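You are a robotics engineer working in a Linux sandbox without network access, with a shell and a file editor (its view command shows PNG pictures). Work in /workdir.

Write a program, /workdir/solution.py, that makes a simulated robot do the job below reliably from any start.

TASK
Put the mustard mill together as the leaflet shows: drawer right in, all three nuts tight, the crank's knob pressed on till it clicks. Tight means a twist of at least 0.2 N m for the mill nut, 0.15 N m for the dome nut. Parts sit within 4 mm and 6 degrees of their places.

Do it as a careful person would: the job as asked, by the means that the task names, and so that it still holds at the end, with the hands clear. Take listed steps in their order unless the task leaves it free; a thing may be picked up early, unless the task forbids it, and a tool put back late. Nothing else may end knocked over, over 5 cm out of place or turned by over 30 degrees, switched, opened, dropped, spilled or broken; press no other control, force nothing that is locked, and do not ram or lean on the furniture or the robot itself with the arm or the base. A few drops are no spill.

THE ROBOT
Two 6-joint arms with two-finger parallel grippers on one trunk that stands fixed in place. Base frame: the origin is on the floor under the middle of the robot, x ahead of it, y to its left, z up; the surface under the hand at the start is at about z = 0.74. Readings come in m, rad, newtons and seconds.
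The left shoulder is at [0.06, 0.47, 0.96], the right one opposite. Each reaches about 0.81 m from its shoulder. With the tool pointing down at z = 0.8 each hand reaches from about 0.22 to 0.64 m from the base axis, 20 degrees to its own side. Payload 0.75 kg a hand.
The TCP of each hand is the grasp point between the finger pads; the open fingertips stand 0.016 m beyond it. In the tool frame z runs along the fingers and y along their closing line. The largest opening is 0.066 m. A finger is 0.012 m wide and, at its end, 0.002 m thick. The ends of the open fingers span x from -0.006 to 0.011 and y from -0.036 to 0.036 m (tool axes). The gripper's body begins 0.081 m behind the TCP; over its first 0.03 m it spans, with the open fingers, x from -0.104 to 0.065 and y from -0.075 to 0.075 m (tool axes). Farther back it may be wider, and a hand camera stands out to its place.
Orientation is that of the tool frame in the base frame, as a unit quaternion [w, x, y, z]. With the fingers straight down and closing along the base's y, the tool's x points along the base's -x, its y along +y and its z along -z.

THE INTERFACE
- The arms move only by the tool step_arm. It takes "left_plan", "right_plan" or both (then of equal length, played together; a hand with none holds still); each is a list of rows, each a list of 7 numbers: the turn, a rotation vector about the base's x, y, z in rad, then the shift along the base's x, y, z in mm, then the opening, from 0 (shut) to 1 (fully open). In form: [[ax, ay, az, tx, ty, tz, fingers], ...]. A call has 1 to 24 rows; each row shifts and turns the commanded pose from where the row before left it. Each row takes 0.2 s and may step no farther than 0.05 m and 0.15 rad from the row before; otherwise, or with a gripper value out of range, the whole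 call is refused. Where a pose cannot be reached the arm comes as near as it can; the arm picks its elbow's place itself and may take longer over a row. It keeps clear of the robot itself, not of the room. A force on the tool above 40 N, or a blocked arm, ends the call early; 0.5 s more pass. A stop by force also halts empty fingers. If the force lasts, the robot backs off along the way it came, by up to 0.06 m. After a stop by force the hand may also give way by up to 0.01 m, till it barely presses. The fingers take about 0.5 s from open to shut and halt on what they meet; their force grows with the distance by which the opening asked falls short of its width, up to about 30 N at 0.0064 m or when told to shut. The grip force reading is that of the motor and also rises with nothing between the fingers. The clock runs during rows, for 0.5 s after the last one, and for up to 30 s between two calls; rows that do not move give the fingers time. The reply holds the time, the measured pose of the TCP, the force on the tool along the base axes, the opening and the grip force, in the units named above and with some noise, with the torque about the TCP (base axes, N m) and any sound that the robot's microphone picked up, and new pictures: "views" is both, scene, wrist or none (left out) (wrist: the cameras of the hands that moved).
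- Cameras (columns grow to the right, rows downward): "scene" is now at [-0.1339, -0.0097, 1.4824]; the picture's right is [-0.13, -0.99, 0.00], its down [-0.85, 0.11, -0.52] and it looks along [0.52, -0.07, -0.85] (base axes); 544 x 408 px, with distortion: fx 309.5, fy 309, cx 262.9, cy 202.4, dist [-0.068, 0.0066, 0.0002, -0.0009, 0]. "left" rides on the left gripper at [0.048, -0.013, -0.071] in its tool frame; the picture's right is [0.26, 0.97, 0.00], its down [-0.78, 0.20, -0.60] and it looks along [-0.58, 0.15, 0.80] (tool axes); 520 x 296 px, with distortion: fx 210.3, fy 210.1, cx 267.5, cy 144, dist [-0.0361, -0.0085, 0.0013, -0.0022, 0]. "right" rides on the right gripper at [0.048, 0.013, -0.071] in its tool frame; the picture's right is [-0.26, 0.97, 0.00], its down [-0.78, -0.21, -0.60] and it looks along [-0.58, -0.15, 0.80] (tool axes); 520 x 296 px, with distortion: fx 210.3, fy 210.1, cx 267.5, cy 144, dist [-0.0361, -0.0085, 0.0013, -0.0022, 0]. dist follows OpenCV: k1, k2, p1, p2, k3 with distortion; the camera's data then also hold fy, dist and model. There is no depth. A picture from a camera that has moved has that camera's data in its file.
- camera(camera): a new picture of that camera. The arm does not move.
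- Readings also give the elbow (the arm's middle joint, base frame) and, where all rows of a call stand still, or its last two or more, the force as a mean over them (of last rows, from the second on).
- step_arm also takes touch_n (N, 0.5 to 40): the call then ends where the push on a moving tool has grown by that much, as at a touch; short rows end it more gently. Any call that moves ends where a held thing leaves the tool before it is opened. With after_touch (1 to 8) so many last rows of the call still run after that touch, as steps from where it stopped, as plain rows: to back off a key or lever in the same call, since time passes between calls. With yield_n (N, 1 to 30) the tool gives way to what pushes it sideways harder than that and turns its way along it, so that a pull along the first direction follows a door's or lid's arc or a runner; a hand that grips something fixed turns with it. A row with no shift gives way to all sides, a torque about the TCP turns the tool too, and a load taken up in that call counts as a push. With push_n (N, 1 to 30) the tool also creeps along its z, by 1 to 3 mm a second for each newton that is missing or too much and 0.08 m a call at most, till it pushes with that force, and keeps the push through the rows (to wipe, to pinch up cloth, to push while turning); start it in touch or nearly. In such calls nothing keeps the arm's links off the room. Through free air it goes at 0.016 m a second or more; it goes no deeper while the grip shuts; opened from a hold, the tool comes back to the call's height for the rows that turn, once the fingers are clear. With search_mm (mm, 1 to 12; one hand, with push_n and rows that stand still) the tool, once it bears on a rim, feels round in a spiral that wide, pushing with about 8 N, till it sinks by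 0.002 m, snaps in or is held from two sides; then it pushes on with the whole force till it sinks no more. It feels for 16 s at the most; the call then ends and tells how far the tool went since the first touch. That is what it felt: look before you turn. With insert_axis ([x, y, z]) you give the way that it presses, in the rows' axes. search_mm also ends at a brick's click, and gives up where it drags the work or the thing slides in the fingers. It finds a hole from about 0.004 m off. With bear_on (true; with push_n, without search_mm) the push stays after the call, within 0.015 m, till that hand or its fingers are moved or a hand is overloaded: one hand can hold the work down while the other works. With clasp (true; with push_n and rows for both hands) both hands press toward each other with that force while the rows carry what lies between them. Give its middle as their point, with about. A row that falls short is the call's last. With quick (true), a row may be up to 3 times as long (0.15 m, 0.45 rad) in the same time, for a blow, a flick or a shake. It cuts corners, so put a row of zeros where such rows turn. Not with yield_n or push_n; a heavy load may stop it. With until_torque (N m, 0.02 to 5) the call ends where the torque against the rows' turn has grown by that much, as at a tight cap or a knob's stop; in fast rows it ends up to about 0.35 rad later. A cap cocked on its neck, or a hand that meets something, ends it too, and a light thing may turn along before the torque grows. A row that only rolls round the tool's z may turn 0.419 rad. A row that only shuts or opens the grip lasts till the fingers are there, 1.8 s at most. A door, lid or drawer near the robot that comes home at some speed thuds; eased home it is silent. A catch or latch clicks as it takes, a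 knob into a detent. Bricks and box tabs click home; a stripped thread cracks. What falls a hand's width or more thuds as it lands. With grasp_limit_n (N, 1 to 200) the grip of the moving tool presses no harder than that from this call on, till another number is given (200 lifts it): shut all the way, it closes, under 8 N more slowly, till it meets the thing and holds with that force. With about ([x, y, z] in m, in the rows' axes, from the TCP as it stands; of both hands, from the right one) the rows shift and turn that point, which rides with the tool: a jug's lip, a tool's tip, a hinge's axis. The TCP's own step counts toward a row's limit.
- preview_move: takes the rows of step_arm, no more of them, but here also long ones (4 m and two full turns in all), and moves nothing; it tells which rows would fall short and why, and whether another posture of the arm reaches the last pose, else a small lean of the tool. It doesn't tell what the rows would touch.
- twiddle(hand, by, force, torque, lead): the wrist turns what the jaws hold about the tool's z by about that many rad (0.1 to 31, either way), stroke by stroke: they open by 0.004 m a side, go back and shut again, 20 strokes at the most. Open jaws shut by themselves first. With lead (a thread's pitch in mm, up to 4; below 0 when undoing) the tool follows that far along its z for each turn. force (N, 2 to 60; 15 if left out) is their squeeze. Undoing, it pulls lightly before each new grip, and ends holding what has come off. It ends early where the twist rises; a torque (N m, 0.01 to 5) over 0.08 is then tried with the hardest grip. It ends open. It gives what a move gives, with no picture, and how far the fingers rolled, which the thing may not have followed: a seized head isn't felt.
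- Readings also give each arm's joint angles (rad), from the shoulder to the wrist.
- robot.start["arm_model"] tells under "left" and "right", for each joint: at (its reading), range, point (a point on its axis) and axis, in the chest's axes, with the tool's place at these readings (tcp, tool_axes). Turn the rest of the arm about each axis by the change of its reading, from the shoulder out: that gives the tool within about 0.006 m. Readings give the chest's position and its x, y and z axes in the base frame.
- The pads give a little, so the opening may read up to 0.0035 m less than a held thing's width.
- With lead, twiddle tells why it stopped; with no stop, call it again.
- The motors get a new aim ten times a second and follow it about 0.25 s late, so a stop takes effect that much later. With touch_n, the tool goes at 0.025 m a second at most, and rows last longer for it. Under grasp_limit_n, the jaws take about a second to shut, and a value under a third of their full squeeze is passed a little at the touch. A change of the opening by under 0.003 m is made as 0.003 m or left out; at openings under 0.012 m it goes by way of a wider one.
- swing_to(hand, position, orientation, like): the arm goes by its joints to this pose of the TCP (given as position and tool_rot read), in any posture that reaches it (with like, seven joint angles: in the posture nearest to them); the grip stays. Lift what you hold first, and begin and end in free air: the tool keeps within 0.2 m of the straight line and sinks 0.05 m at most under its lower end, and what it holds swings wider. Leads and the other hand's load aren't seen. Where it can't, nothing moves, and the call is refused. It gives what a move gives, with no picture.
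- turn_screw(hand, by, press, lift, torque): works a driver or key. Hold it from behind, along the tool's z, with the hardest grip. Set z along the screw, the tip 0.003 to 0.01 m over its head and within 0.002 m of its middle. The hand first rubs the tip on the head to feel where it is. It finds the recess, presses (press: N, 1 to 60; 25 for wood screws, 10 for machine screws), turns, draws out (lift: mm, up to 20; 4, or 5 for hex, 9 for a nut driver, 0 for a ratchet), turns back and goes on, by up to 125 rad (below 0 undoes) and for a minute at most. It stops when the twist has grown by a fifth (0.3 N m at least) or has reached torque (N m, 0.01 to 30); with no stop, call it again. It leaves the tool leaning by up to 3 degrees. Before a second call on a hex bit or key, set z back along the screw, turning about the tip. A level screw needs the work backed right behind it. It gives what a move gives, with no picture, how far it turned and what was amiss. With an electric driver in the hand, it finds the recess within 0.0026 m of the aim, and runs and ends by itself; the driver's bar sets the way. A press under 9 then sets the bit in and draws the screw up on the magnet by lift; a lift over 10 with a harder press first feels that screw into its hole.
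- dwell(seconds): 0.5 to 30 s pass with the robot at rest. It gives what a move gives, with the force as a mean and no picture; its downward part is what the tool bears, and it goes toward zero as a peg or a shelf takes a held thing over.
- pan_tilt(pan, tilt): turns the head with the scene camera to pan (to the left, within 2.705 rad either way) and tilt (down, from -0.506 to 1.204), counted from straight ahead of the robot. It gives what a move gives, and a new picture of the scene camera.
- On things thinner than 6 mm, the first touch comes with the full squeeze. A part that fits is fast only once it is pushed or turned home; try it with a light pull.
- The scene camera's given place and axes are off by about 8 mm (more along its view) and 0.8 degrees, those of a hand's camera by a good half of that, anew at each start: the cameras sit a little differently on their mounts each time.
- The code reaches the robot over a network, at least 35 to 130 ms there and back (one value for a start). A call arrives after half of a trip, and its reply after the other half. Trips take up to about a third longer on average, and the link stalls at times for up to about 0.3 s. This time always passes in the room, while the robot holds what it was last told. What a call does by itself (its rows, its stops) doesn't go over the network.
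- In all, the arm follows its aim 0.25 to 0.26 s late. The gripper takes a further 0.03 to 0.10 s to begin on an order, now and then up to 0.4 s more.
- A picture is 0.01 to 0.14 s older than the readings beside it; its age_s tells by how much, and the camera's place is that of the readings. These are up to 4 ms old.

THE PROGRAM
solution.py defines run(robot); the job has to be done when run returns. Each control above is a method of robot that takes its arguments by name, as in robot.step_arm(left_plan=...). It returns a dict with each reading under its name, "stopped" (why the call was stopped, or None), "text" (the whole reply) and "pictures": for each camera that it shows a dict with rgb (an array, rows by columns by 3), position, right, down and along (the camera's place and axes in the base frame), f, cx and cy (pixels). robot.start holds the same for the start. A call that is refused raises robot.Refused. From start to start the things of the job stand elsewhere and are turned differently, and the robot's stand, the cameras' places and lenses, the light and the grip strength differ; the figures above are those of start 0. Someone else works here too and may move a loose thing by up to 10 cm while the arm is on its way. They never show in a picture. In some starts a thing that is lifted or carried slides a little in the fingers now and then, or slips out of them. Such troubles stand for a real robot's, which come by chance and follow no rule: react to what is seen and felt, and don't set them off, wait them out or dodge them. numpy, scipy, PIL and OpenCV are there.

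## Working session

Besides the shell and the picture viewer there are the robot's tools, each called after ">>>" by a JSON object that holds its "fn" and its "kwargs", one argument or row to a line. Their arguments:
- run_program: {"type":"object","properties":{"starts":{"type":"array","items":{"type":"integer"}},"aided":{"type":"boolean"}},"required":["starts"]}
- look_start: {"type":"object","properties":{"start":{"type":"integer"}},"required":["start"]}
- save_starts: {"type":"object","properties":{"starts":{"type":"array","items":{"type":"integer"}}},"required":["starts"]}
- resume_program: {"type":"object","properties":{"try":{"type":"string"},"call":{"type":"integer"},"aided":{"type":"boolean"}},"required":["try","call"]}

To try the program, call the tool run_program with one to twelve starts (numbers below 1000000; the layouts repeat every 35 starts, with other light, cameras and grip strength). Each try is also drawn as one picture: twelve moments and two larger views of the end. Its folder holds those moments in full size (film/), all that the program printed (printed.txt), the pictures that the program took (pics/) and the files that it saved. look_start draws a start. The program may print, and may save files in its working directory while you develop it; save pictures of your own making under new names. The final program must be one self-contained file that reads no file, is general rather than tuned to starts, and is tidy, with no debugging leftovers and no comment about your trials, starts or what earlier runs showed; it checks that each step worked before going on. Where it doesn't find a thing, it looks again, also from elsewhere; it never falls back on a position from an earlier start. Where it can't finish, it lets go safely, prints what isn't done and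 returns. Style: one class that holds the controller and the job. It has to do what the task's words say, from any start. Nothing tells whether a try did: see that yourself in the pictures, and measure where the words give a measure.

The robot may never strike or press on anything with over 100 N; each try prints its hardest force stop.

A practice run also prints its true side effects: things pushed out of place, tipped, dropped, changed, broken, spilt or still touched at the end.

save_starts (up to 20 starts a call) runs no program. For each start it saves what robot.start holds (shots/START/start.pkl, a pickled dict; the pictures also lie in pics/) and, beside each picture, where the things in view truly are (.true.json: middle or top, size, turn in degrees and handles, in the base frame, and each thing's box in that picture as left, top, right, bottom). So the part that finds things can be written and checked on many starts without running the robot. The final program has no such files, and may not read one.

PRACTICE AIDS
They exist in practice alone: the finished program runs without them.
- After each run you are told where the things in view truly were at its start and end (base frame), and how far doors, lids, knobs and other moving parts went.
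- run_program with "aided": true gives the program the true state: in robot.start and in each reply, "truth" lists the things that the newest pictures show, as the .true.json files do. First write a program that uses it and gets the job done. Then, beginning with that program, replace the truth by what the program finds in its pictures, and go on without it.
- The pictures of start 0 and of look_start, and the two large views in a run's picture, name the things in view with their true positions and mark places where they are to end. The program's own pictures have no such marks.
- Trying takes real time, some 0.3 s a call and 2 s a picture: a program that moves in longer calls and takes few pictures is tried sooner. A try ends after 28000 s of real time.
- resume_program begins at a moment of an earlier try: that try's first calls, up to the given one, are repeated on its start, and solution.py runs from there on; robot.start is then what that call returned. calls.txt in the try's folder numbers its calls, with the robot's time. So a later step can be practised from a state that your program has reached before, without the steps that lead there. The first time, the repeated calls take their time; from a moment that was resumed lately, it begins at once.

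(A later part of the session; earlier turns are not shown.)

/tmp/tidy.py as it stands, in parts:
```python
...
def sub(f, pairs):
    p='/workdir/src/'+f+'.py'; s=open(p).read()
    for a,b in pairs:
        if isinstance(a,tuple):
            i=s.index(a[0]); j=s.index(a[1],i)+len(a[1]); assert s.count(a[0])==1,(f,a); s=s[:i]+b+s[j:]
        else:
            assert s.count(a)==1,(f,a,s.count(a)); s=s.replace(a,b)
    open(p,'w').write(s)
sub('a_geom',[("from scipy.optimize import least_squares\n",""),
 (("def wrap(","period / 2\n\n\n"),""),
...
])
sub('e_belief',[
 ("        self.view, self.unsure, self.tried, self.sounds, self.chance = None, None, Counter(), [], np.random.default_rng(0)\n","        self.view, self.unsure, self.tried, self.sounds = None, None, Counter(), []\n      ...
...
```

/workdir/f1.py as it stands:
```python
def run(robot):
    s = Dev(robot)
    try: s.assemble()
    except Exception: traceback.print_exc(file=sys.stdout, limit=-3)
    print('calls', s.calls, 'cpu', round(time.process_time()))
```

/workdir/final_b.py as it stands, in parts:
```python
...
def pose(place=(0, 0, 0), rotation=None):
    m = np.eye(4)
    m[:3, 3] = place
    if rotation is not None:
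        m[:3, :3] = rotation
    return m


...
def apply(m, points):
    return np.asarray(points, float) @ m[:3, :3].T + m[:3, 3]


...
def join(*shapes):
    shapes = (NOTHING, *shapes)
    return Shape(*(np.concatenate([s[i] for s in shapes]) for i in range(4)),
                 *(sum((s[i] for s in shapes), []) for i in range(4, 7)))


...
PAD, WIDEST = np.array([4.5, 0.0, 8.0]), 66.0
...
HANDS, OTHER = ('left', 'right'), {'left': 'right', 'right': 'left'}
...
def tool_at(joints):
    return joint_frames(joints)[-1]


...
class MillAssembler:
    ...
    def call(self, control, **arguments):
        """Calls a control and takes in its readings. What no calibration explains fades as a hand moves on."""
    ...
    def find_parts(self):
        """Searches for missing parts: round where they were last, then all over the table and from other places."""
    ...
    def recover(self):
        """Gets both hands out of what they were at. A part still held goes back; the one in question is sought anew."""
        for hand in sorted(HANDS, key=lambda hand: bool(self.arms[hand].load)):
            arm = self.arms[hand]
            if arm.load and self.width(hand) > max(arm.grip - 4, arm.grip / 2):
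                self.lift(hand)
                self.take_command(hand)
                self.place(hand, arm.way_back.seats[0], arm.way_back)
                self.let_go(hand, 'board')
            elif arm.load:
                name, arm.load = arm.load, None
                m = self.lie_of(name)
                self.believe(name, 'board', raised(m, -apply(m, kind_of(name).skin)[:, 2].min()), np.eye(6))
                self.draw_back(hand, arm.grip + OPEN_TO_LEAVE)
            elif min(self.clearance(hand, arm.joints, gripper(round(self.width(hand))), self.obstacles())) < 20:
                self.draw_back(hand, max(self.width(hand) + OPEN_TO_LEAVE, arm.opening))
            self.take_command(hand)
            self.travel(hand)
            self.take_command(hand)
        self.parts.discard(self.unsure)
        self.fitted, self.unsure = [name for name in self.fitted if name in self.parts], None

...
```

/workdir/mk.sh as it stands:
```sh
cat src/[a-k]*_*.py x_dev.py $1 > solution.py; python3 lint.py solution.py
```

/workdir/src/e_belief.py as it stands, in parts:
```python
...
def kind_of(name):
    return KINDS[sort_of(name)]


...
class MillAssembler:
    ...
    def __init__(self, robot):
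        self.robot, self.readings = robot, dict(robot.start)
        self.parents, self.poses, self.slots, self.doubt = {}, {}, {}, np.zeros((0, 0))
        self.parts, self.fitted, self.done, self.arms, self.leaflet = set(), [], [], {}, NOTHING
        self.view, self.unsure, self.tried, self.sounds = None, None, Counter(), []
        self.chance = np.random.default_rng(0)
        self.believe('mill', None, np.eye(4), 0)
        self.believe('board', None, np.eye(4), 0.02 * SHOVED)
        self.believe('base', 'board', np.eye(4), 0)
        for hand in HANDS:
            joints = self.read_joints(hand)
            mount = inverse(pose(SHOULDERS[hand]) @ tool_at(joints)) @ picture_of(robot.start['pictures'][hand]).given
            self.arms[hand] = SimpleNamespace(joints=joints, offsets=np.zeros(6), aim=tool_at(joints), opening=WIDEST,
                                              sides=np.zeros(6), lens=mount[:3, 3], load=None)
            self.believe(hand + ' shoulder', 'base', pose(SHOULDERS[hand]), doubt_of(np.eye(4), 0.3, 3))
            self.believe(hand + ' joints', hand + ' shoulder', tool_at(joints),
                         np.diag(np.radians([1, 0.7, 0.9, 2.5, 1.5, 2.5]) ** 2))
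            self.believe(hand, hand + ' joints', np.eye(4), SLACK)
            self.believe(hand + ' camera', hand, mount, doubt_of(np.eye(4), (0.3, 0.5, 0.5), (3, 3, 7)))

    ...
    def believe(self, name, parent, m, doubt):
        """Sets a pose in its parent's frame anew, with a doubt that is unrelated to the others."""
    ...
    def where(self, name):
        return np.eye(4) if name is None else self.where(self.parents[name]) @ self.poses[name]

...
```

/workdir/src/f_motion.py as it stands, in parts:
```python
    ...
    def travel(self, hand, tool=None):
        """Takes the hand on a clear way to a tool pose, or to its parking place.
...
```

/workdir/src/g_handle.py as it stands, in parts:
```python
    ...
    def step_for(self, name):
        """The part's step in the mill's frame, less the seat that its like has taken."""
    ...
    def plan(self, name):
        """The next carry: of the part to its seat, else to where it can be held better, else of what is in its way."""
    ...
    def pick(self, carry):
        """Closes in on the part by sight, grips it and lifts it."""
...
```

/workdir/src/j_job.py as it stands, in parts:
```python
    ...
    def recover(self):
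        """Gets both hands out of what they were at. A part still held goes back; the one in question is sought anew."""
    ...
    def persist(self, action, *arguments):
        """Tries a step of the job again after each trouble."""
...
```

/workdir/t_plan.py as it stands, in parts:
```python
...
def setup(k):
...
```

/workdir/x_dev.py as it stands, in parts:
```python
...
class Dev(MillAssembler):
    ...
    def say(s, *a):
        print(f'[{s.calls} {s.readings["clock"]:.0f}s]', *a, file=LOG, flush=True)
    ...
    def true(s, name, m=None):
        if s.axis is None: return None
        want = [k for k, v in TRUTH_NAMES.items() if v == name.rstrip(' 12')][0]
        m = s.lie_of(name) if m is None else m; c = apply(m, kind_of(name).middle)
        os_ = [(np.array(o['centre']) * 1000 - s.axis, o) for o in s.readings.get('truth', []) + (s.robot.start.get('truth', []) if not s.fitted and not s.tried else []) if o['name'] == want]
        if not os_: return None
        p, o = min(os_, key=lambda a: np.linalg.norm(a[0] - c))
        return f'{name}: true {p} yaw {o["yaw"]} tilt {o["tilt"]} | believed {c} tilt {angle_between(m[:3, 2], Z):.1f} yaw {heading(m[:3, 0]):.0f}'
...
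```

```bash
cd /workdir && cat > /tmp/p2.py <<'E'
exec(open('/tmp/tidy.py').read().split("sub('a_geom'")[0])
sub('e_belief',[
(("            self.arms[hand] = SimpleNamespace(","load=None)\n"),
"""            self.arms[hand] = SimpleNamespace(
                joints=joints, offsets=np.zeros(6), aim=tool_at(joints), opening=WIDEST, sides=np.zeros(6),
                lens=mount[:3, 3], load=None, grip=None, way_back=None, took_at=None, returns=0)
""")])
E
python3 /tmp/p2.py && sh mk.sh f1.py && cat > t_lane.py <<'E'
import sys; ks=list(map(int,sys.argv[1:])); sys.argv[0]='y'; exec(open('/workdir/t_plan.py').read())
for k in ks:
    s=setup(k); out=[]; t0=time.time(); step=s.step_for('drawer')
    swept=cKDTree(np.concatenate([apply(pose(o*step.way)@step.seats[0],kind_of('drawer').skin) for o in np.linspace(0,101,30)]))
    near=sorted((round(swept.query(apply(s.where(o),kind_of(o).skin))[0].min()),o) for o in s.parts if o!='drawer')[:2]
    for i in range(7):
        c=s.plan('drawer')
        if not c: out.append('NONE'); break
        fin=c.step.on!='board'; m=c.seat
        out.append(f'{c.name[:4]}:{c.hand[0]}{c.cost:.0f}'+('' if fin else f'>({m[0,3]:.0f},{m[1,3]:.0f})'))
        s.believe(c.name,None,m,np.eye(6))
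        if fin: break
    print(k,s.axis[:2].astype(int),near,' '.join(out),f'{time.time()-t0:.0f}s',flush=True)
E
export OMP_NUM_THREADS=1; (python3 t_lane.py $(seq 0 17) > /tmp/l1 2>&1 &  python3 t_lane.py $(seq 18 34) > /tmp/l2 2>&1; wait); cat /tmp/l1 /tmp/l2
```

```text
0 [510 -67] [(20, 'cone'), (103, 'pillar 1')] cone:r21>(-60,-150) draw:r1 2s
1 [560 -17] [(16, 'cone'), (69, 'mill nut 1')] cone:r22>(-60,-150) draw:l3 1s
2 [ 510 -117] [(84, 'ring'), (107, 'hopper')] draw:r1 0s
3 [510 -67] [(12, 'ring'), (137, 'dome nut')] draw:l3>(-188,106) draw:r1 0s
4 [560 -17] [(18, 'cone'), (96, 'hopper')] cone:r22>(-60,-150) draw:l3 1s
5 [560 -17] [(12, 'ring'), (74, 'pillar 2')] draw:r2 0s
6 [ 460 -117] [(1, 'cone'), (93, 'ring')] cone:r21>(-60,-150) draw:r1 2s
7 [510 -17] [(0, 'ring'), (94, 'cone')] ring:r25>(-195,-120) draw:l3 4s
8 [560 -17] [(13, 'ring'), (72, 'mill nut 1')] draw:l3 0s
9 [560 -17] [(88, 'ring'), (96, 'hopper')] draw:l3 0s
10 [560 -17] [(1, 'ring'), (96, 'hopper')] ring:r25>(-195,-150) draw:l3 3s
11 [ 510 -117] [(1, 'ring'), (138, 'mill nut 1')] ring:l27>(-15,150) draw:l2>(-192,120) draw:r1 3s
12 [ 510 -117] [(38, 'cone'), (59, 'ring')] draw:r4 0s
13 [510 -67] [(24, 'ring'), (74, 'cone')] draw:r3 0s
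14 [560 -17] [(93, 'ring'), (112, 'pillar 1')] draw:l3>(-188,106) draw:r2 0s
15 [560 -17] [(26, 'cone'), (96, 'pillar 2')] cone:r22>(-60,-150) draw:l3>(-188,106) draw:r2 2s
16 [ 510 -167] [(1, 'ring'), (104, 'pillar 1')] ring:r25>(-45,150) draw:l2>(-192,180) draw:r1 2s
17 [560 -17] [(91, 'ring'), (96, 'hopper')] draw:l2 0s
18 [560 -17] [(131, 'pillar 2'), (167, 'dome nut')] draw:l3 0s
19 [560 -17] [(1, 'ring'), (91, 'cone')] ring:r25>(-165,-210) draw:r2 2s
20 [ 410 -167] [(1, 'ring'), (59, 'cone')] ring:r25>(-135,-150) draw:r3 2s
21 [560 -17] [(2, 'ring'), (66, 'pillar 2')] ring:r25>(-195,-150) draw:l3>(-188,106) draw:r2 4s
22 [560 -17] [(43, 'dome nut'), (96, 'hopper')] draw:l3 0s
23 [560 -17] [(0, 'cone'), (52, 'ring')] cone:r22>(-60,-150) draw:l3 1s
24 [510 -67] [(31, 'cone'), (65, 'pillar 2')] cone:r21>(-60,-150) draw:l2>(-188,106) draw:r1 2s
25 [560 -17] [(6, 'ring'), (73, 'dome nut')] ring:r25>(-135,-300) draw:l3 3s
26 [560 -67] [(84, 'pillar 1'), (112, 'pillar 2')] draw:l2>(-188,106) draw:r1 0s
27 [560 -17] [(0, 'ring'), (3, 'cone')] ring:r25>(-195,-150) cone:r22>(-60,-150) draw:r2 4s
28 [560 -17] [(0, 'ring'), (13, 'cone')] ring:r25>(-195,-150) cone:r22>(-60,-150) draw:l3 4s
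29 [560 -67] [(43, 'ring'), (103, 'pillar 2')] draw:l3>(-188,106) draw:r1 0s
30 [560 -17] [(2, 'ring'), (20, 'cone')] ring:r25>(-195,-180) cone:r22>(-60,-150) draw:l3 4s
31 [ 510 -167] [(52, 'cone'), (96, 'hopper')] draw:r2 0s
32 [460 -17] [(0, 'ring'), (119, 'cone')] ring:r24>(-195,-150) draw:l5 4s
33 [560 -17] [(0, 'ring'), (119, 'pillar 1')] ring:r25>(-195,-180) draw:l2 3s
34 [560 -17] [(78, 'hopper'), (117, 'ring')] draw:l6>(-179,97) draw:r2 0s
```

```bash
cd /workdir && export OMP_NUM_THREADS=1; cp solution.py /tmp/dev_solution.py; (timeout 570 python3 t_dry.py $(seq 0 17) > /tmp/l1 2>&1 &  timeout 570 python3 t_dry.py $(seq 18 34) > /tmp/l2 2>&1; wait); cat /tmp/l1 /tmp/l2 | awk '{print $1,$2,$3,$4,$NF, (/TROUBLE|LIMIT|nopost/ ? $0 : "")}' | cut -c1-260
```

```text
0 [510 -67] 3588 OK 
1 [560 -17] 3524 OK 1 [560 -17] 3524 nopost drawer|arc r50:125|arc l50:110|CRANK l mill 9.3 pick 13/38 place -45/38|lead l70,0:11/10|arc r50:95|lead l45,0:20/40|lead r45,-15:23/22|press r[30, 25]:4.6 23s OK
2 [ 510 -117] OK 
3 [510 -67] 3587 OK 
4 [560 -17] 3530 OK 4 [560 -17] 3530 nopost drawer|arc r50:125|arc l50:110|CRANK l mill 9.7 pick 36/45 place -57/45|lead l70,0:11/10|arc r50:95|lead l45,0:20/40|lead r45,-15:23/22|press r[30, 25]:4.6 23s OK
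5 [560 -17] 3491 OK 
6 [ 460 -117] OK 6 [ 460 -117] 3654 nopost drawer|arc r0:150|arc r15:150|CRANK l mill 7.3 pick 114/46 place -52/52|lead l70,15:4/3|arc r0:150|lead r45,30:19/40|lead r70,30:16/23|lead r45,0:10/9|press r[30, 0]:0.8 32s OK
7 [510 -17] 3626 OK 
8 [560 -17] 3506 OK 8 [560 -17] 3506 nopost drawer|arc r50:125|arc l50:110|CRANK l mill 7.1 pick 142/37 place -45/38|lead l70,0:11/10|arc r50:95|lead l45,0:20/40|lead r45,-15:23/22|press r[30, 25]:4.6 22s OK
9 [560 -17] 3482 OK 
10 [560 -17] 3579 OK 10 [560 -17] 3579 nopost drawer|arc r50:125|arc l50:110|CRANK l mill 7.5 pick 118/41 place -57/45|lead l70,0:11/10|arc r50:95|lead l45,0:20/40|lead r45,-15:23/22|press r[30, 25]:4.6 26s OK
11 [ 510 -117] OK 
12 [ 510 -117] OK 
13 [510 -67] 3489 OK 
14 [560 -17] 3634 OK 
15 [560 -17] 3707 OK 
16 [ 510 -167] OK 
17 [560 -17] 3485 OK 
18 [560 -17] 3474 OK 18 [560 -17] 3474 nopost drawer|arc r50:125|arc l50:110|CRANK l mill 4.7 pick 108/45 place -42/45|lead l70,0:4/3|arc r50:95|lead l45,0:20/40|lead r45,-15:23/22|press r[30, 25]:4.6 22s OK
19 [560 -17] 3585 OK 
20 [ 410 -167] OK 
21 [560 -17] 3751 OK 
22 [560 -17] 3421 OK 
23 [560 -17] 3593 OK 23 [560 -17] 3593 nopost drawer|arc r50:125|arc l50:110|CRANK l board 10.0 pick -118/8 place 0/0|CRANK l mill 6.8 pick -72/52 place -42/52|lead l70,0:4/3|arc r50:95|lead l45,0:20/40|lead r45,-15:23/22|press r[30, 25]:4.6 24s OK
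24 [510 -67] 3670 OK 
25 [560 -17] 3534 OK 25 [560 -17] 3534 nopost drawer|arc r50:125|arc l50:110|CRANK l mill 7.9 pick -136/45 place -42/45|lead l70,0:3/2|arc r50:95|lead l45,0:20/40|lead r45,-15:23/22|press r[30, 25]:4.6 25s OK
26 [560 -67] 3698 OK 
27 [560 -17] 3712 OK 
28 [560 -17] 3709 OK 28 [560 -17] 3709 nopost drawer|arc r50:125|arc l50:110|CRANK l mill 4.2 pick 100/51 place -42/45|lead l70,0:4/3|arc r50:95|lead l45,0:20/40|lead r45,-15:23/22|press r[30, 25]:4.6 26s OK
29 [560 -67] 3693 OK 
30 [560 -17] 3706 OK 30 [560 -17] 3706 nopost drawer|arc r50:125|arc l50:110|CRANK l mill 6.3 pick 93/45 place -57/45|lead l70,0:11/10|arc r50:95|lead l45,0:20/40|lead r45,-15:23/22|press r[30, 25]:4.6 27s OK
31 [ 510 -167] OK 
32 [460 -17] 3623 OK 
33 [560 -17] 3644 OK 
34 [560 -17] 3588 OK 
```

```bash
cd /workdir && cat > f7.py <<'E'
def run(robot):
    s = Dev(robot)
    try:
        s.persist(s.find_mill)
        for returns in (1, 3):
            s.find_parts()
            carry = s.plan('drawer')
            s.travel(OTHER[carry.hand]); s.unsure = carry.name
            s.pick(carry)
            s.arms[carry.hand].returns = returns
            s.say('TEST', returns, s.true(carry.name))
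            s.recover()
            s.say('BACK', returns, s.true(carry.name))
        s.persist(s.put_on, 'drawer')
        s.persist(s.recover)
    except Exception: traceback.print_exc(file=sys.stdout, limit=-3)
E
sh mk.sh f7.py
```

```text
(no output)
```

>>> {"fn": "run_program", "kwargs": {
  "starts": [133,137],
  "aided": true
}}

```text
start 133: the program ran to its end; ended at 524 s after 244 calls; force stops 0; side effects: none; picture: runs/054_start133/film.png
truly, at the start (base frame, m): mill drawer middle [0.414, 0.133, 0.766], turned -90.0 degrees; grinding ring middle [0.393, 0.003, 0.761], turned 72.0 degrees; grinding cone middle [0.387, -0.076, 0.809], turned 68.0 degrees; brass hopper middle [0.59, 0.144, 0.773], turned 163.0 degrees; black pillar middle [0.576, -0.283, 0.777], turned 1.0 degrees; black pillar middle [0.627, -0.296, 0.777], turned -166.0 degrees; mill bridge middle [0.51, 0.273, 0.76], turned -90.0 degrees; red crank middle [0.434, 0.332, 0.764], turned -96.0 degrees; mill nut middle [0.535, -0.188, 0.755], turned -154.0 degrees; mill nut middle [0.537, -0.321, 0.755], turned 5.0 degrees; dome nut middle [0.381, -0.232, 0.757], turned 80.0 degrees; crank knob middle [0.472, -0.359, 0.761], turned -54.0 degrees; mill work board middle [0.49, -0.017, 0.752], turned -90.0 degrees; mill body middle [0.532, -0.017, 0.821], turned -90.0 degrees
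truly, at the end (base frame, m): mill drawer middle [0.536, -0.018, 0.778], turned -90.0 degrees; grinding ring middle [0.396, -0.167, 0.761], turned 116.0 degrees; grinding cone middle [0.499, -0.167, 0.811], turned 66.0 degrees; brass hopper middle [0.59, 0.144, 0.773], turned 163.0 degrees; black pillar middle [0.576, -0.283, 0.777], turned 1.0 degrees; black pillar middle [0.627, -0.296, 0.777], turned -166.0 degrees; mill bridge middle [0.51, 0.273, 0.76], turned -90.0 degrees; red crank middle [0.434, 0.332, 0.764], turned -96.0 degrees; mill nut middle [0.535, -0.188, 0.755], turned -154.0 degrees; mill nut middle [0.537, -0.321, 0.755], turned 5.0 degrees; dome nut middle [0.381, -0.232, 0.757], turned 80.0 degrees; crank knob middle [0.472, -0.359, 0.761], turned -54.0 degrees

start 137: the program ran to its end; ended at 372 s after 144 calls; force stops 0; side effects: none; picture: runs/054_start137/film.png
truly, at the start (base frame, m): mill drawer middle [0.314, 0.133, 0.766], turned -90.0 degrees; grinding ring middle [0.285, 0.029, 0.761], turned -179.0 degrees; grinding cone middle [0.433, -0.187, 0.809], turned 125.0 degrees; brass hopper middle [0.482, 0.2, 0.773], turned -5.0 degrees; black pillar middle [0.529, -0.215, 0.777], turned 72.0 degrees; black pillar middle [0.5, -0.298, 0.777], turned -58.0 degrees; mill bridge middle [0.41, 0.273, 0.76], turned -90.0 degrees; red crank middle [0.324, 0.277, 0.766], turned -146.0 degrees; mill nut middle [0.379, -0.227, 0.755], turned 80.0 degrees; mill nut middle [0.469, -0.337, 0.755], turned -172.0 degrees; dome nut middle [0.284, -0.255, 0.757], turned -109.0 degrees; crank knob middle [0.346, -0.365, 0.761], turned 104.0 degrees; mill body middle [0.432, -0.017, 0.821], turned -90.0 degrees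; mill work board middle [0.39, -0.017, 0.752], turned -90.0 degrees; mustard mill leaflet middle [0.699, -0.065, 0.873], turned -101.0 degrees
truly, at the end (base frame, m): mill drawer middle [0.314, 0.133, 0.766], turned -90.0 degrees; grinding ring middle [0.284, 0.031, 0.761], turned -175.0 degrees; grinding cone middle [0.433, -0.187, 0.809], turned 125.0 degrees; brass hopper middle [0.482, 0.2, 0.773], turned -5.0 degrees; black pillar middle [0.529, -0.215, 0.777], turned 72.0 degrees; black pillar middle [0.5, -0.298, 0.777], turned -58.0 degrees; mill bridge middle [0.41, 0.273, 0.76], turned -90.0 degrees; red crank middle [0.324, 0.277, 0.766], turned -146.0 degrees; mill nut middle [0.379, -0.227, 0.755], turned 80.0 degrees; mill nut middle [0.469, -0.337, 0.755], turned -172.0 degrees; dome nut middle [0.284, -0.255, 0.757], turned -109.0 degrees; crank knob middle [0.305, -0.324, 0.761], turned 84.0 degrees; mill work board middle [0.39, -0.017, 0.752], turned -90.0 degrees; mill body middle [0.432, -0.017, 0.821], turned -90.0 degrees; mustard mill leaflet middle [0.699, -0.065, 0.873], turned -101.0 degrees
Traceback (most recent call last):
  File "solution.py", line 2206, in run
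    s.pick(carry)
    ~~~~~~^^^^^^^
  File "solution.py", line 1529, in pick
    raise RuntimeError(f'the {name} is not seen in the hand')
RuntimeError: the ring is not seen in the hand
```

```bash
cd /workdir; for s in 133 137; do grep -E "PLAN|TEST|BACK|TROUBLE|MOVED|width|JUMP|PASSED" runs/054_start$s/log.txt | cut -c1-230; echo; done; tail -12 runs/054_start137/log.txt | cut -c1-230; ls runs/054_start137/fit_* | tail -4; cat fits.py | head -30
```

```text
[94 249s] opening 0 calls 1 width 53.4 force 25.2
[94 249s] width 53.400000000000006
[96 251s] TEST 1 ring: true [-168.   19.   41.] yaw 72.0 tilt 0 | believed [-167.3   18.6   40.4] tilt 1.4 yaw 0
[98 253s] width 53.400000000000006
[111 275s] BACK 1 ring: true [-167.   21.   13.] yaw 72.0 tilt 0 | believed [-166.    21.    12.9] tilt 1.5 yaw 1
[135 327s] opening 0 calls 1 width 53.4 force 25.0
[135 327s] width 53.400000000000006
[137 329s] TEST 3 ring: true [-168.   20.   40.] yaw 72.0 tilt 0 | believed [-167.    20.4   39.5] tilt 1.6 yaw 0
[147 348s] BACK 3 ring: true [-170.   17.   13.] yaw 72.0 tilt 0 | believed [-168.1   17.5   11.9] tilt 1.6 yaw -0
[161 388s] PLAN ring right board [-165.2 -149.8   -0. ] cost 25.1 pick az 2 lean 49 place az 45 lean 50
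[176 422s] opening 0 calls 1 width 53.4 force 25.0
[176 422s] width 53.400000000000006
[186 439s] MOVED ring: true [-164. -150.   13.] yaw 116.0 tilt 0 | believed [-163.1 -150.    12.1] tilt 0.1 yaw 44 [-60.  221.6]
[186 439s] PLAN cone right board [ -60.2 -149.7    2. ] cost 21.6 pick az 31 lean 15 place az 30 lean 15
[195 452s] opening 0 calls 1 width 13.4 force 24.6
[195 452s] width 13.4
[208 470s] PASSED cone 6 calls 6
[213 475s] MOVED cone: true [ -61. -150.   63.] yaw 66.0 tilt 0 | believed [ -60.2 -151.5   64.1] tilt 0.6 yaw 30 [-48.6 162.8]
[213 475s] PLAN drawer left mill [-50.3   0.   12.2] cost 2.5 pick az -1 lean 41 place az 0 lean 40
[223 493s] opening 0 calls 1 width 16.6 force 24.9
[223 493s] width 16.6
[233 505s] PASSED drawer 85 calls 6
[238 512s] MOVED drawer: true [-24.  -1.  30.] yaw -90.0 tilt 0 | believed [-22.9  -1.6  31.5] tilt 3.0 yaw -0 [-0.8  0.9]

[97 278s] opening 0 calls 1 width 52.9 force 33.0
[97 278s] width 52.900000000000006
[99 279s] TEST 1 ring: true [-176.   48.   43.] yaw -178.0 tilt 0 | believed [-176.1   47.4   43.4] tilt 0.7 yaw 107
[101 281s] width 52.900000000000006
[116 302s] BACK 1 ring: true [-175.   48.   13.] yaw -178.0 tilt 0 | believed [-175.5   47.8   13. ] tilt 0.8 yaw 108
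[142 370s] opening 0 calls 1 width 52.9 force 33.4
[142 370s] width 52.900000000000006

[120 312s] look l left 0.95/142 0.0mm 0.0d; mill 0.76/327 1.1mm 0.4d; board 0.93/46 0.9mm 0.2d
[125 325s] look r right 0.94/147 0.1mm 0.1d; mill 0.71/474 2.0mm 0.2d; board 0.96/28 0.4mm 0.2d
[128 332s] look l left 0.90/142 0.1mm 0.0d; mill 0.74/133 2.4mm 0.2d; board 0.91/25 1.0mm 0.2d
[132 342s] look l left 0.94/142 0.0mm 0.1d; mill 0.73/368 1.6mm 0.2d; board 0.94/24 0.1mm 0.1d
[132 342s] FINDS ring 1.04 [-175   47   11] t1 y106 | 0.00 [-92 -45  13] t0 y0 | 0.00 [-92 -17  13] t0 y0 ||  true [-175.   48.   13.] yaw -178.0 tilt 0 
[132 342s] CHECKPOINT found132 call 132 shots 43 cpu 73
[137 365s] look r right 0.91/147 0.1mm 0.1d; mill 0.83/157 1.3mm 0.3d; ring 0.66/288 1.7mm 1.5d
[139 367s] look r right 0.93/147 0.1mm 0.1d; mill 0.88/94 0.4mm 0.2d; ring 0.57/323 0.5mm 0.4d
[142 370s] opening 0 calls 1 width 52.9 force 33.4
[142 370s] width 52.900000000000006
[143 372s]    at [-175.5   48.2   31.4] miss [-0.2  0.4  1.5] tilt 0.5 yaw 107.2 F [ 0.2  0.3 -7.2]
[144 372s] look r ring! 0.24/302 0.8mm 1.0d; mill 0.87/81 0.3mm 0.1d
runs/054_start137/fit_0132.pkl
runs/054_start137/fit_0137.pkl
runs/054_start137/fit_0139.pkl
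runs/054_start137/fit_0144.pkl
# usage: fits.py run n1 n2 ... [-s scale] [-c cols] [-z x0,y0,x1,y1]
exec(open('/workdir/dev.py').read())
a=sys.argv[1:]; opt={'-s':'1.3','-c':'2','-z':None}
for k in opt:
    if k in a: i=a.index(k); opt[k]=a[i+1]; del a[i:i+2]
raw='-r' in a
if raw: a.remove('-r')
d=sorted(glob.glob(f'/workdir/runs/{a[0]}*'))[0]; ims=[]
for n in a[1:]:
    if ':' in n: r,n=n.split(':'); d=sorted(glob.glob(f'/workdir/runs/{r}*'))[0]
    D=pickle.load(open(f'{d}/fit_{int(n):04d}.pkl','rb')); rgb,dots,label=cv2.imdecode(D['png'],1),D['dots'] or [(np.zeros((0,2)),np.zeros(0))],D['label']
    px=np.concatenate([p for p,f in dots]); f=np.concatenate([f for p,f in dots])
    if raw: px=px[:0]
    crop=None if opt['-z'] is None else tuple(map(int,opt['-z'].split(',')))
    ims.append(draw(Picture(rgb.astype(np.float32),None,None,None),px,s=float(opt['-s']),cols=[(0,255*min(1,2*x),255*min(1,2-2*x)) for x in f],crop=crop,flip=rgb.shape[0]<300,label=n+' '+label))
sheet(ims,int(opt['-c']))
```

```bash
cd /workdir && python3 fits.py 054_start137 137 139 144 98 -s 1.5 2>&1 | tail -2; grep -E "ring[! ]" runs/054_start137/log.txt | grep look | cut -c1-150; cat src/b_fit.py
```

```text
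                  ~~~~^^^^^^^^^^^^^^^^^^^^^^^^^^^^^^^^^^
FileNotFoundError: [Errno 2] No such file or directory: '/workdir/runs/054_start137/fit_0098.pkl'
[92 272s] look r right 0.91/147 0.1mm 0.1d; mill 0.82/164 1.4mm 0.3d; ring 0.66/291 1.1mm 0.8d
[94 274s] look r right 0.91/147 0.1mm 0.1d; mill 0.88/93 0.7mm 0.2d; ring 0.59/324 0.3mm 0.4d
[99 279s] look r ring 0.59/304 0.7mm 1.0d; mill 0.87/80 0.6mm 0.1d
[105 285s] look r ring 0.61/304 0.0mm 0.1d; mill 0.86/82 0.5mm 0.1d
[137 365s] look r right 0.91/147 0.1mm 0.1d; mill 0.83/157 1.3mm 0.3d; ring 0.66/288 1.7mm 1.5d
[139 367s] look r right 0.93/147 0.1mm 0.1d; mill 0.88/94 0.4mm 0.2d; ring 0.57/323 0.5mm 0.4d
[144 372s] look r ring! 0.24/302 0.8mm 1.0d; mill 0.87/81 0.3mm 0.1d


# ---------------------------------------------------------------- fitting shapes to pictures

WHITE, TABLE, WALNUT, BEECH, IRON, BLACK, GREY, BRASS, RED, STEEL, FINGER = range(11)
COLOURS = np.array([(195, 193, 186), (112, 68, 46), (135, 84, 48), (160, 122, 75), (50, 50, 51), (36, 36, 38),
                    (68, 68, 68), (148, 108, 22), (135, 38, 34), (130, 130, 130), (26, 25, 23)], float)
TONES = np.log(COLOURS + 40)

# view: the shape's pose in the camera's frame; doubt: its covariance; match: the share of edges that were found
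Fit = namedtuple('Fit', 'view doubt match count')
Samples = namedtuple('Samples', 'points pixels normals weights contrast')


def visible_edges(picture, shape, around):
    """The edges of a shape that nothing hides, with the change of colour to expect across each."""
    points, tangents, weights = edges_seen_from(shape, np.zeros(3))
    pixels = project(picture.lens, points)
    keep = in_frame(picture, pixels, 4) & (points[:, 2] > 15)
    points, tangents, weights, pixels = points[keep], tangents[keep], weights[keep], pixels[keep]
    step = project(picture.lens, points + 0.05 * tangents) - pixels
    length = np.linalg.norm(step, axis=1) * SPACING / 0.05
    normals = unit(step[:, ::-1] * (1, -1))
    world = join(shape, *around)
    rays = rays_of(picture.lens, np.concatenate([pixels - 0.7 * normals, pixels + 0.7 * normals]))
    depth, colour = (a.reshape(2, -1) for a in cast(world, np.zeros(3), rays))
    keep = (depth.max(0) > points[:, 2] * 0.988 - 0.5) & (colour != FINGER).all(0)
    keep &= (depth.min(0) < points[:, 2] * 1.04 + 4)
    plain = (colour[0] == colour[1]) | (colour < 0).any(0) | (colour == STEEL).any(0)
    contrast = np.where(plain[:, None], 0.0, TONES[colour[1]] - TONES[colour[0]])
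    weights = weights * np.clip(length / 3, 0.05, 1.3)
    return Samples(points[keep], pixels[keep], normals[keep], weights[keep], contrast[keep])


def edge_strength(change, contrast):
    """How well changes of tone per pixel (samples x ... x 3) answer the contrast expected, from 0 to 1."""
    shape = (len(contrast),) + (1,) * (change.ndim - 2)
    size = np.linalg.norm(contrast, axis=1).reshape(shape)
    along = (change * unit(contrast).reshape(shape + (3,))).sum(-1)
    full = np.sqrt((change * change).sum(-1))
    strength = np.where(size > 0.45, np.maximum(along, 0.2 * full), full)
    return strength, strength / (strength + 0.05 + 0.05 * size)


def edge_candidates(picture, samples, reach):
    """For each sample the offsets along its normal of the four strongest edges, and their worth."""
    offsets = np.arange(-reach - 1, reach + 1.01, 0.5)
    tangents = samples.normals[:, ::-1] * (1, -1)
    grid = samples.pixels[:, None] + offsets[:, None] * samples.normals[:, None]
    tones = sum(sample(picture.tone, grid + k * tangents[:, None]) for k in (-1.2, 0, 1.2)) / 3
    strength, worth = edge_strength(tones[:, 2:] - tones[:, :-2], samples.contrast)
    before, middle, after = strength[:, :-2], strength[:, 1:-1], strength[:, 2:]
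    worth = np.where((middle > before) & (middle >= after) & (middle > 0.02), worth[:, 1:-1], 0)
    places = offsets[2:-2] + 0.25 * (before - after) / np.minimum(before - 2 * middle + after, -1e-6)
    best = np.argsort(-worth, 1)[:, :4]
    return np.take_along_axis(places, best, 1), np.take_along_axis(worth, best, 1)


def pixel_motion(lens, points):
    """How the points' pixels move with a small motion of the shape: points x 2 x 6."""
    moves = [np.cross(axis, points) for axis in np.eye(3)] + [np.tile(axis, (len(points), 1)) for axis in np.eye(3)]
    pixels = project(lens, points)
    return np.stack([(project(lens, points + 1e-4 * m) - pixels) / 1e-4 for m in moves], -1)


def likely_motions(picture, samples, doubt, count):
    """Tries a lattice of motions within the doubt, and gives those that put most edges on edges."""
    pick = np.searchsorted(np.cumsum(samples.weights), np.linspace(0, samples.weights.sum(), 92)[1:-1])
    points, normals = samples.points[pick], samples.normals[pick]
    variances, axes = np.linalg.eigh(doubt)
    root = axes * np.sqrt(np.maximum(variances, 0))
    slopes = (pixel_motion(picture.lens, points) * normals[:, :, None]).sum(1) @ root
    variances, axes = np.linalg.eigh(slopes.T @ slopes / len(pick))
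    spreads, step = np.sqrt(np.maximum(variances, 1e-9)), 1.2
    while np.prod(2 * (3 * spreads // step) + 1) > 7000:
        step *= 1.1
    trials = step * lattice(*(np.arange(-n, n + 1) for n in 3 * spreads // step))
    trials = trials[((trials / spreads) ** 2).sum(1) < 11]
    motions = trials / spreads @ (root @ axes).T
    pixels = project(picture.lens, points + np.cross(motions[:, None, :3], points) + motions[:, None, 3:])
    tone, span = cv2.GaussianBlur(picture.tone, (0, 0), 0.35 * step), 0.3 + 0.6 * step
    change = 0.4 * (sample(tone, pixels + span * normals) - sample(tone, pixels - span * normals))
    score = edge_strength(change.transpose(1, 0, 2), samples.contrast[pick])[1].mean(0)
    score -= 0.006 * ((trials / spreads) ** 2).sum(1)
    chosen, least = [], score.max() - 0.1
    while len(chosen) < count and score.max() > least:
        chosen.append(score.argmax())
        score[np.linalg.norm(trials - trials[chosen[-1]], axis=1) < 1.5 + step] = -1
    return motions[chosen]


def settle(picture, shape, expected, doubt, view, around, rounds=((6, 2.4), (4, 1.4), (3, 0.8), (2, 0.6))):
    """Draws the shape's edges onto those in the picture, weighing that against where it was expected."""
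    prior = np.linalg.inv(doubt)
    for reach, scatter in rounds:
        samples = visible_edges(picture, moved(shape, view), around)
        if len(samples.points) < 8:
            return Fit(expected, doubt, 0.0, 0)
        places, worth = edge_candidates(picture, samples, reach)
        slopes = (pixel_motion(picture.lens, samples.points) * samples.normals[:, :, None]).sum(1)
        so_far, motion = motion_of(view @ inverse(expected)), np.zeros(6)
        for _ in range(4):
            misses = places - (slopes @ motion)[:, None]
            belief = worth ** 2 * np.exp(-0.5 * (misses / scatter) ** 2)
            belief /= belief.sum(1, keepdims=True) + 0.04
            trust = samples.weights * belief.sum(1) / (1.5 * scatter) ** 2
            wanted = (belief * places).sum(1) / np.maximum(belief.sum(1), 1e-9)
            knowledge = slopes.T @ (slopes * trust[:, None]) + prior
            motion = np.linalg.solve(knowledge, slopes.T @ (trust * wanted) - prior @ so_far)
        view = pose_of(motion) @ view
    found = (np.minimum(2 * worth, 1) * np.exp(-0.5 * (misses / 0.8) ** 2)).max(1)
    return Fit(view, np.linalg.inv(knowledge), np.average(found, weights=samples.weights), samples.weights.sum())


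def surprise(view, expected, doubt):
    """The squared distance of a view from the one expected, in standard deviations."""
    motion = motion_of(view @ inverse(expected))
    return motion @ np.linalg.solve(doubt, motion)


def fit(picture, shape, expected, doubt, around=(), tries=3):
    """Finds a shape near the view expected; around are shapes, in the camera's frame, that hide or back it."""
    samples = visible_edges(picture, moved(shape, expected), around)
    if len(samples.points) < 8:
        return Fit(expected, doubt, 0.0, 0)
    fits = [settle(picture, shape, expected, doubt, pose_of(motion) @ expected, around)
            for motion in likely_motions(picture, samples, doubt, tries)]
    return max(fits, key=lambda f: f.match * min(1, 1.5 * f.count / samples.weights.sum()) ** 0.5
               - 0.003 * surprise(f.view, expected, doubt))
```

View /workdir/pics/m.png

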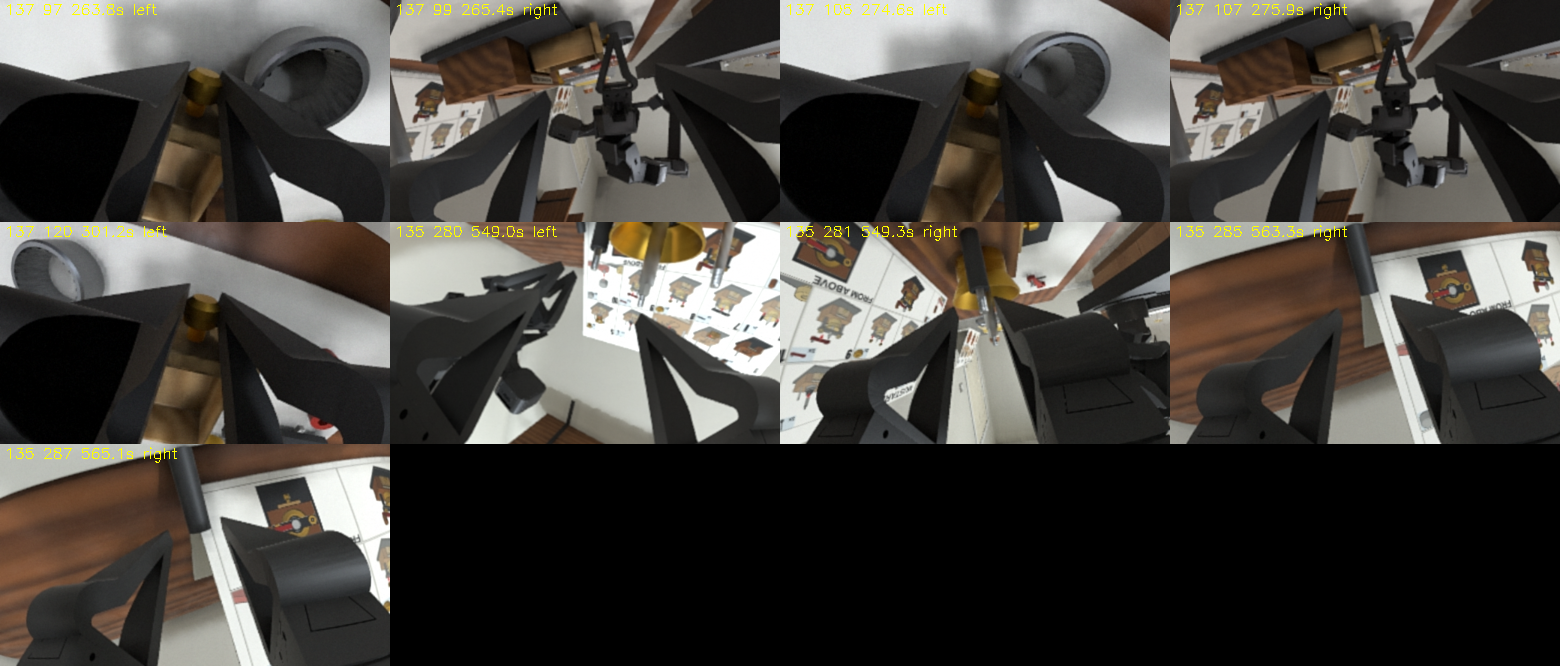

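```bash
cd /workdir && python3 fits.py 054_start137 137 139 144 99 -s 1.4 2>&1 | tail -2
```

```text
(no output)
```

View /workdir/pics/m.png

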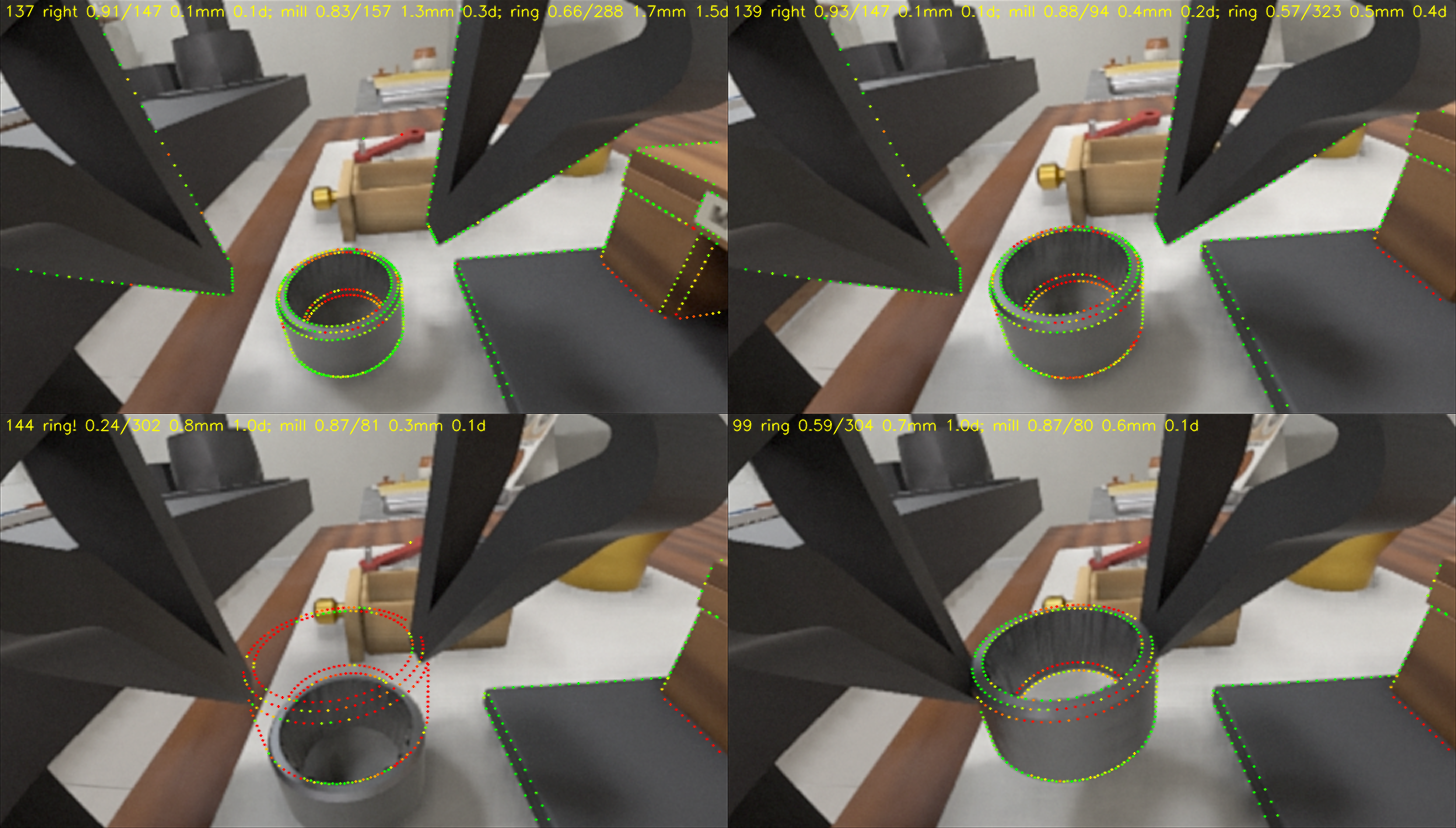

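```bash
cd /workdir && cat > /tmp/p3.py <<'E'
exec(open('/tmp/tidy.py').read().split("sub('a_geom'")[0])
sub('j_job',[
("""        for hand in sorted(HANDS, key=lambda hand: bool(self.arms[hand].load)):
""","""        self.call('dwell', seconds=1)
        for hand in sorted(HANDS, key=lambda hand: bool(self.arms[hand].load)):
""")])
E
python3 /tmp/p3.py && cat mkfinal.py && python3 mkfinal.py && cp solution.py final_c.py && diff final_b.py final_c.py; awk 'length>120' solution.py | wc -l; wc -l solution.py; md5sum solution.py; python3 lint.py solution.py; python3 -c "import ast;ast.parse(open('solution.py').read())"
```

```text
import glob,re
s=''.join(open(f).read() for f in sorted(glob.glob('/workdir/src/[a-k]*_*.py')))
s=s.replace("""
    def note(self, *a, **k):
        pass

    def note_finds(self, *a, **k):
        pass
""","")
s=re.sub(r"^ *self\.note(_finds)?\(.*\n","",s,flags=re.M)
s=s.replace("            twists = []\n","").replace("                twists.append(twist - friction)\n","")
assert 'note' not in s and 'twists' not in s
open('/workdir/solution.py','w').write(s)
1003a1004,1008
> def lowest(name, m):
>     """The height of a part's lowest point at this pose."""
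>     return apply(m, kind_of(name).skin)[:, 2].min()
> 
> 
1023,1024c1028,1030
<             self.arms[hand] = SimpleNamespace(joints=joints, offsets=np.zeros(6), aim=tool_at(joints), opening=WIDEST,
<                                               sides=np.zeros(6), lens=mount[:3, 3], load=None, grip=None, way_back=None)
---
>             self.arms[hand] = SimpleNamespace(
>                 joints=joints, offsets=np.zeros(6), aim=tool_at(joints), opening=WIDEST, sides=np.zeros(6),
>                 lens=mount[:3, 3], load=None, grip=None, way_back=None, took_at=None, returns=0)
1445a1452,1457
>     def in_lane(self, name, step, other):
>         """Whether another part stands where this one has to pass on its way to the seat."""
>         swept = [apply(pose(out * step.way) @ step.seats[0], kind_of(name).skin)
>                  for out in np.linspace(0, step.clear + HOVER, 9)]
>         return cKDTree(np.concatenate(swept)).query(apply(self.where(other), kind_of(other).skin))[0].min() < 10
> 
1451c1463,1465
<         for without in [[]] + [[other] for other in loose[:4]] + [loose[:2], loose[:4]]:
---
>         blocking = [other for other in loose if self.in_lane(name, step, other)]
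>         near = [other for other in loose if other not in blocking][:4]
>         for without in (blocking + more for more in [[], *([other] for other in near), near[:2], near]):
1511c1525,1526
<         arm.load, arm.grip, arm.way_back = name, self.width(hand), self.way_out(name)
---
>         arm.load, arm.grip = name, self.width(hand)
>         arm.way_back, arm.took_at, arm.returns = self.way_out(name), self.where(hand), 0
1986a2002,2021
>     def put_back(self, hand):
>         """Returns a held part as it lay, else as it now lies in the hand; at last it is let down where it is."""
>         arm, name = self.arms[hand], self.arms[hand].load
>         arm.returns += 1
>         if arm.returns > 3:
>             solids = join(self.obstacles(but=[name])[0], moved(GROUND, self.where('board')))
>             part = apply(self.where(name), kind_of(name).skin)
>             drop = next((drop for drop in range(0, 300, 2) if gap(solids, part - drop * Z) < 1), 0)
>             self.take_command(hand)
>             with contextlib.suppress(RuntimeError):
>                 self.slide(hand, raised(self.where(hand), -drop), free=False)
>         else:
>             seat, as_held = arm.way_back.seats[0], arm.took_at @ self.poses[name]
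>             if arm.returns > 1 or strain(self.joints_to(hand, self.tool_for(hand, seat))) == np.inf:
>                 seat = raised(as_held, lowest(name, seat) - lowest(name, as_held))
>             self.lift(hand)
>             self.take_command(hand)
>             self.place(hand, seat, arm.way_back)
>         self.let_go(hand, 'board')
> 
1988a2024
>         self.call('dwell', seconds=1)
1992,1995c2028
<                 self.lift(hand)
<                 self.take_command(hand)
<                 self.place(hand, arm.way_back.seats[0], arm.way_back)
<                 self.let_go(hand, 'board')
---
>                 self.put_back(hand)
1998,1999c2031
<                 m = self.lie_of(name)
<                 self.believe(name, 'board', raised(m, -apply(m, kind_of(name).skin)[:, 2].min()), np.eye(6))
---
>                 self.believe(name, 'board', raised(self.lie_of(name), -lowest(name, self.lie_of(name))), np.eye(6))
2011c2043
<         for attempt in range(7):
---
>         for attempt in range(10):
0
2069 solution.py
44f4dbcba76192b3b71661ba7e3dba5f  solution.py
```

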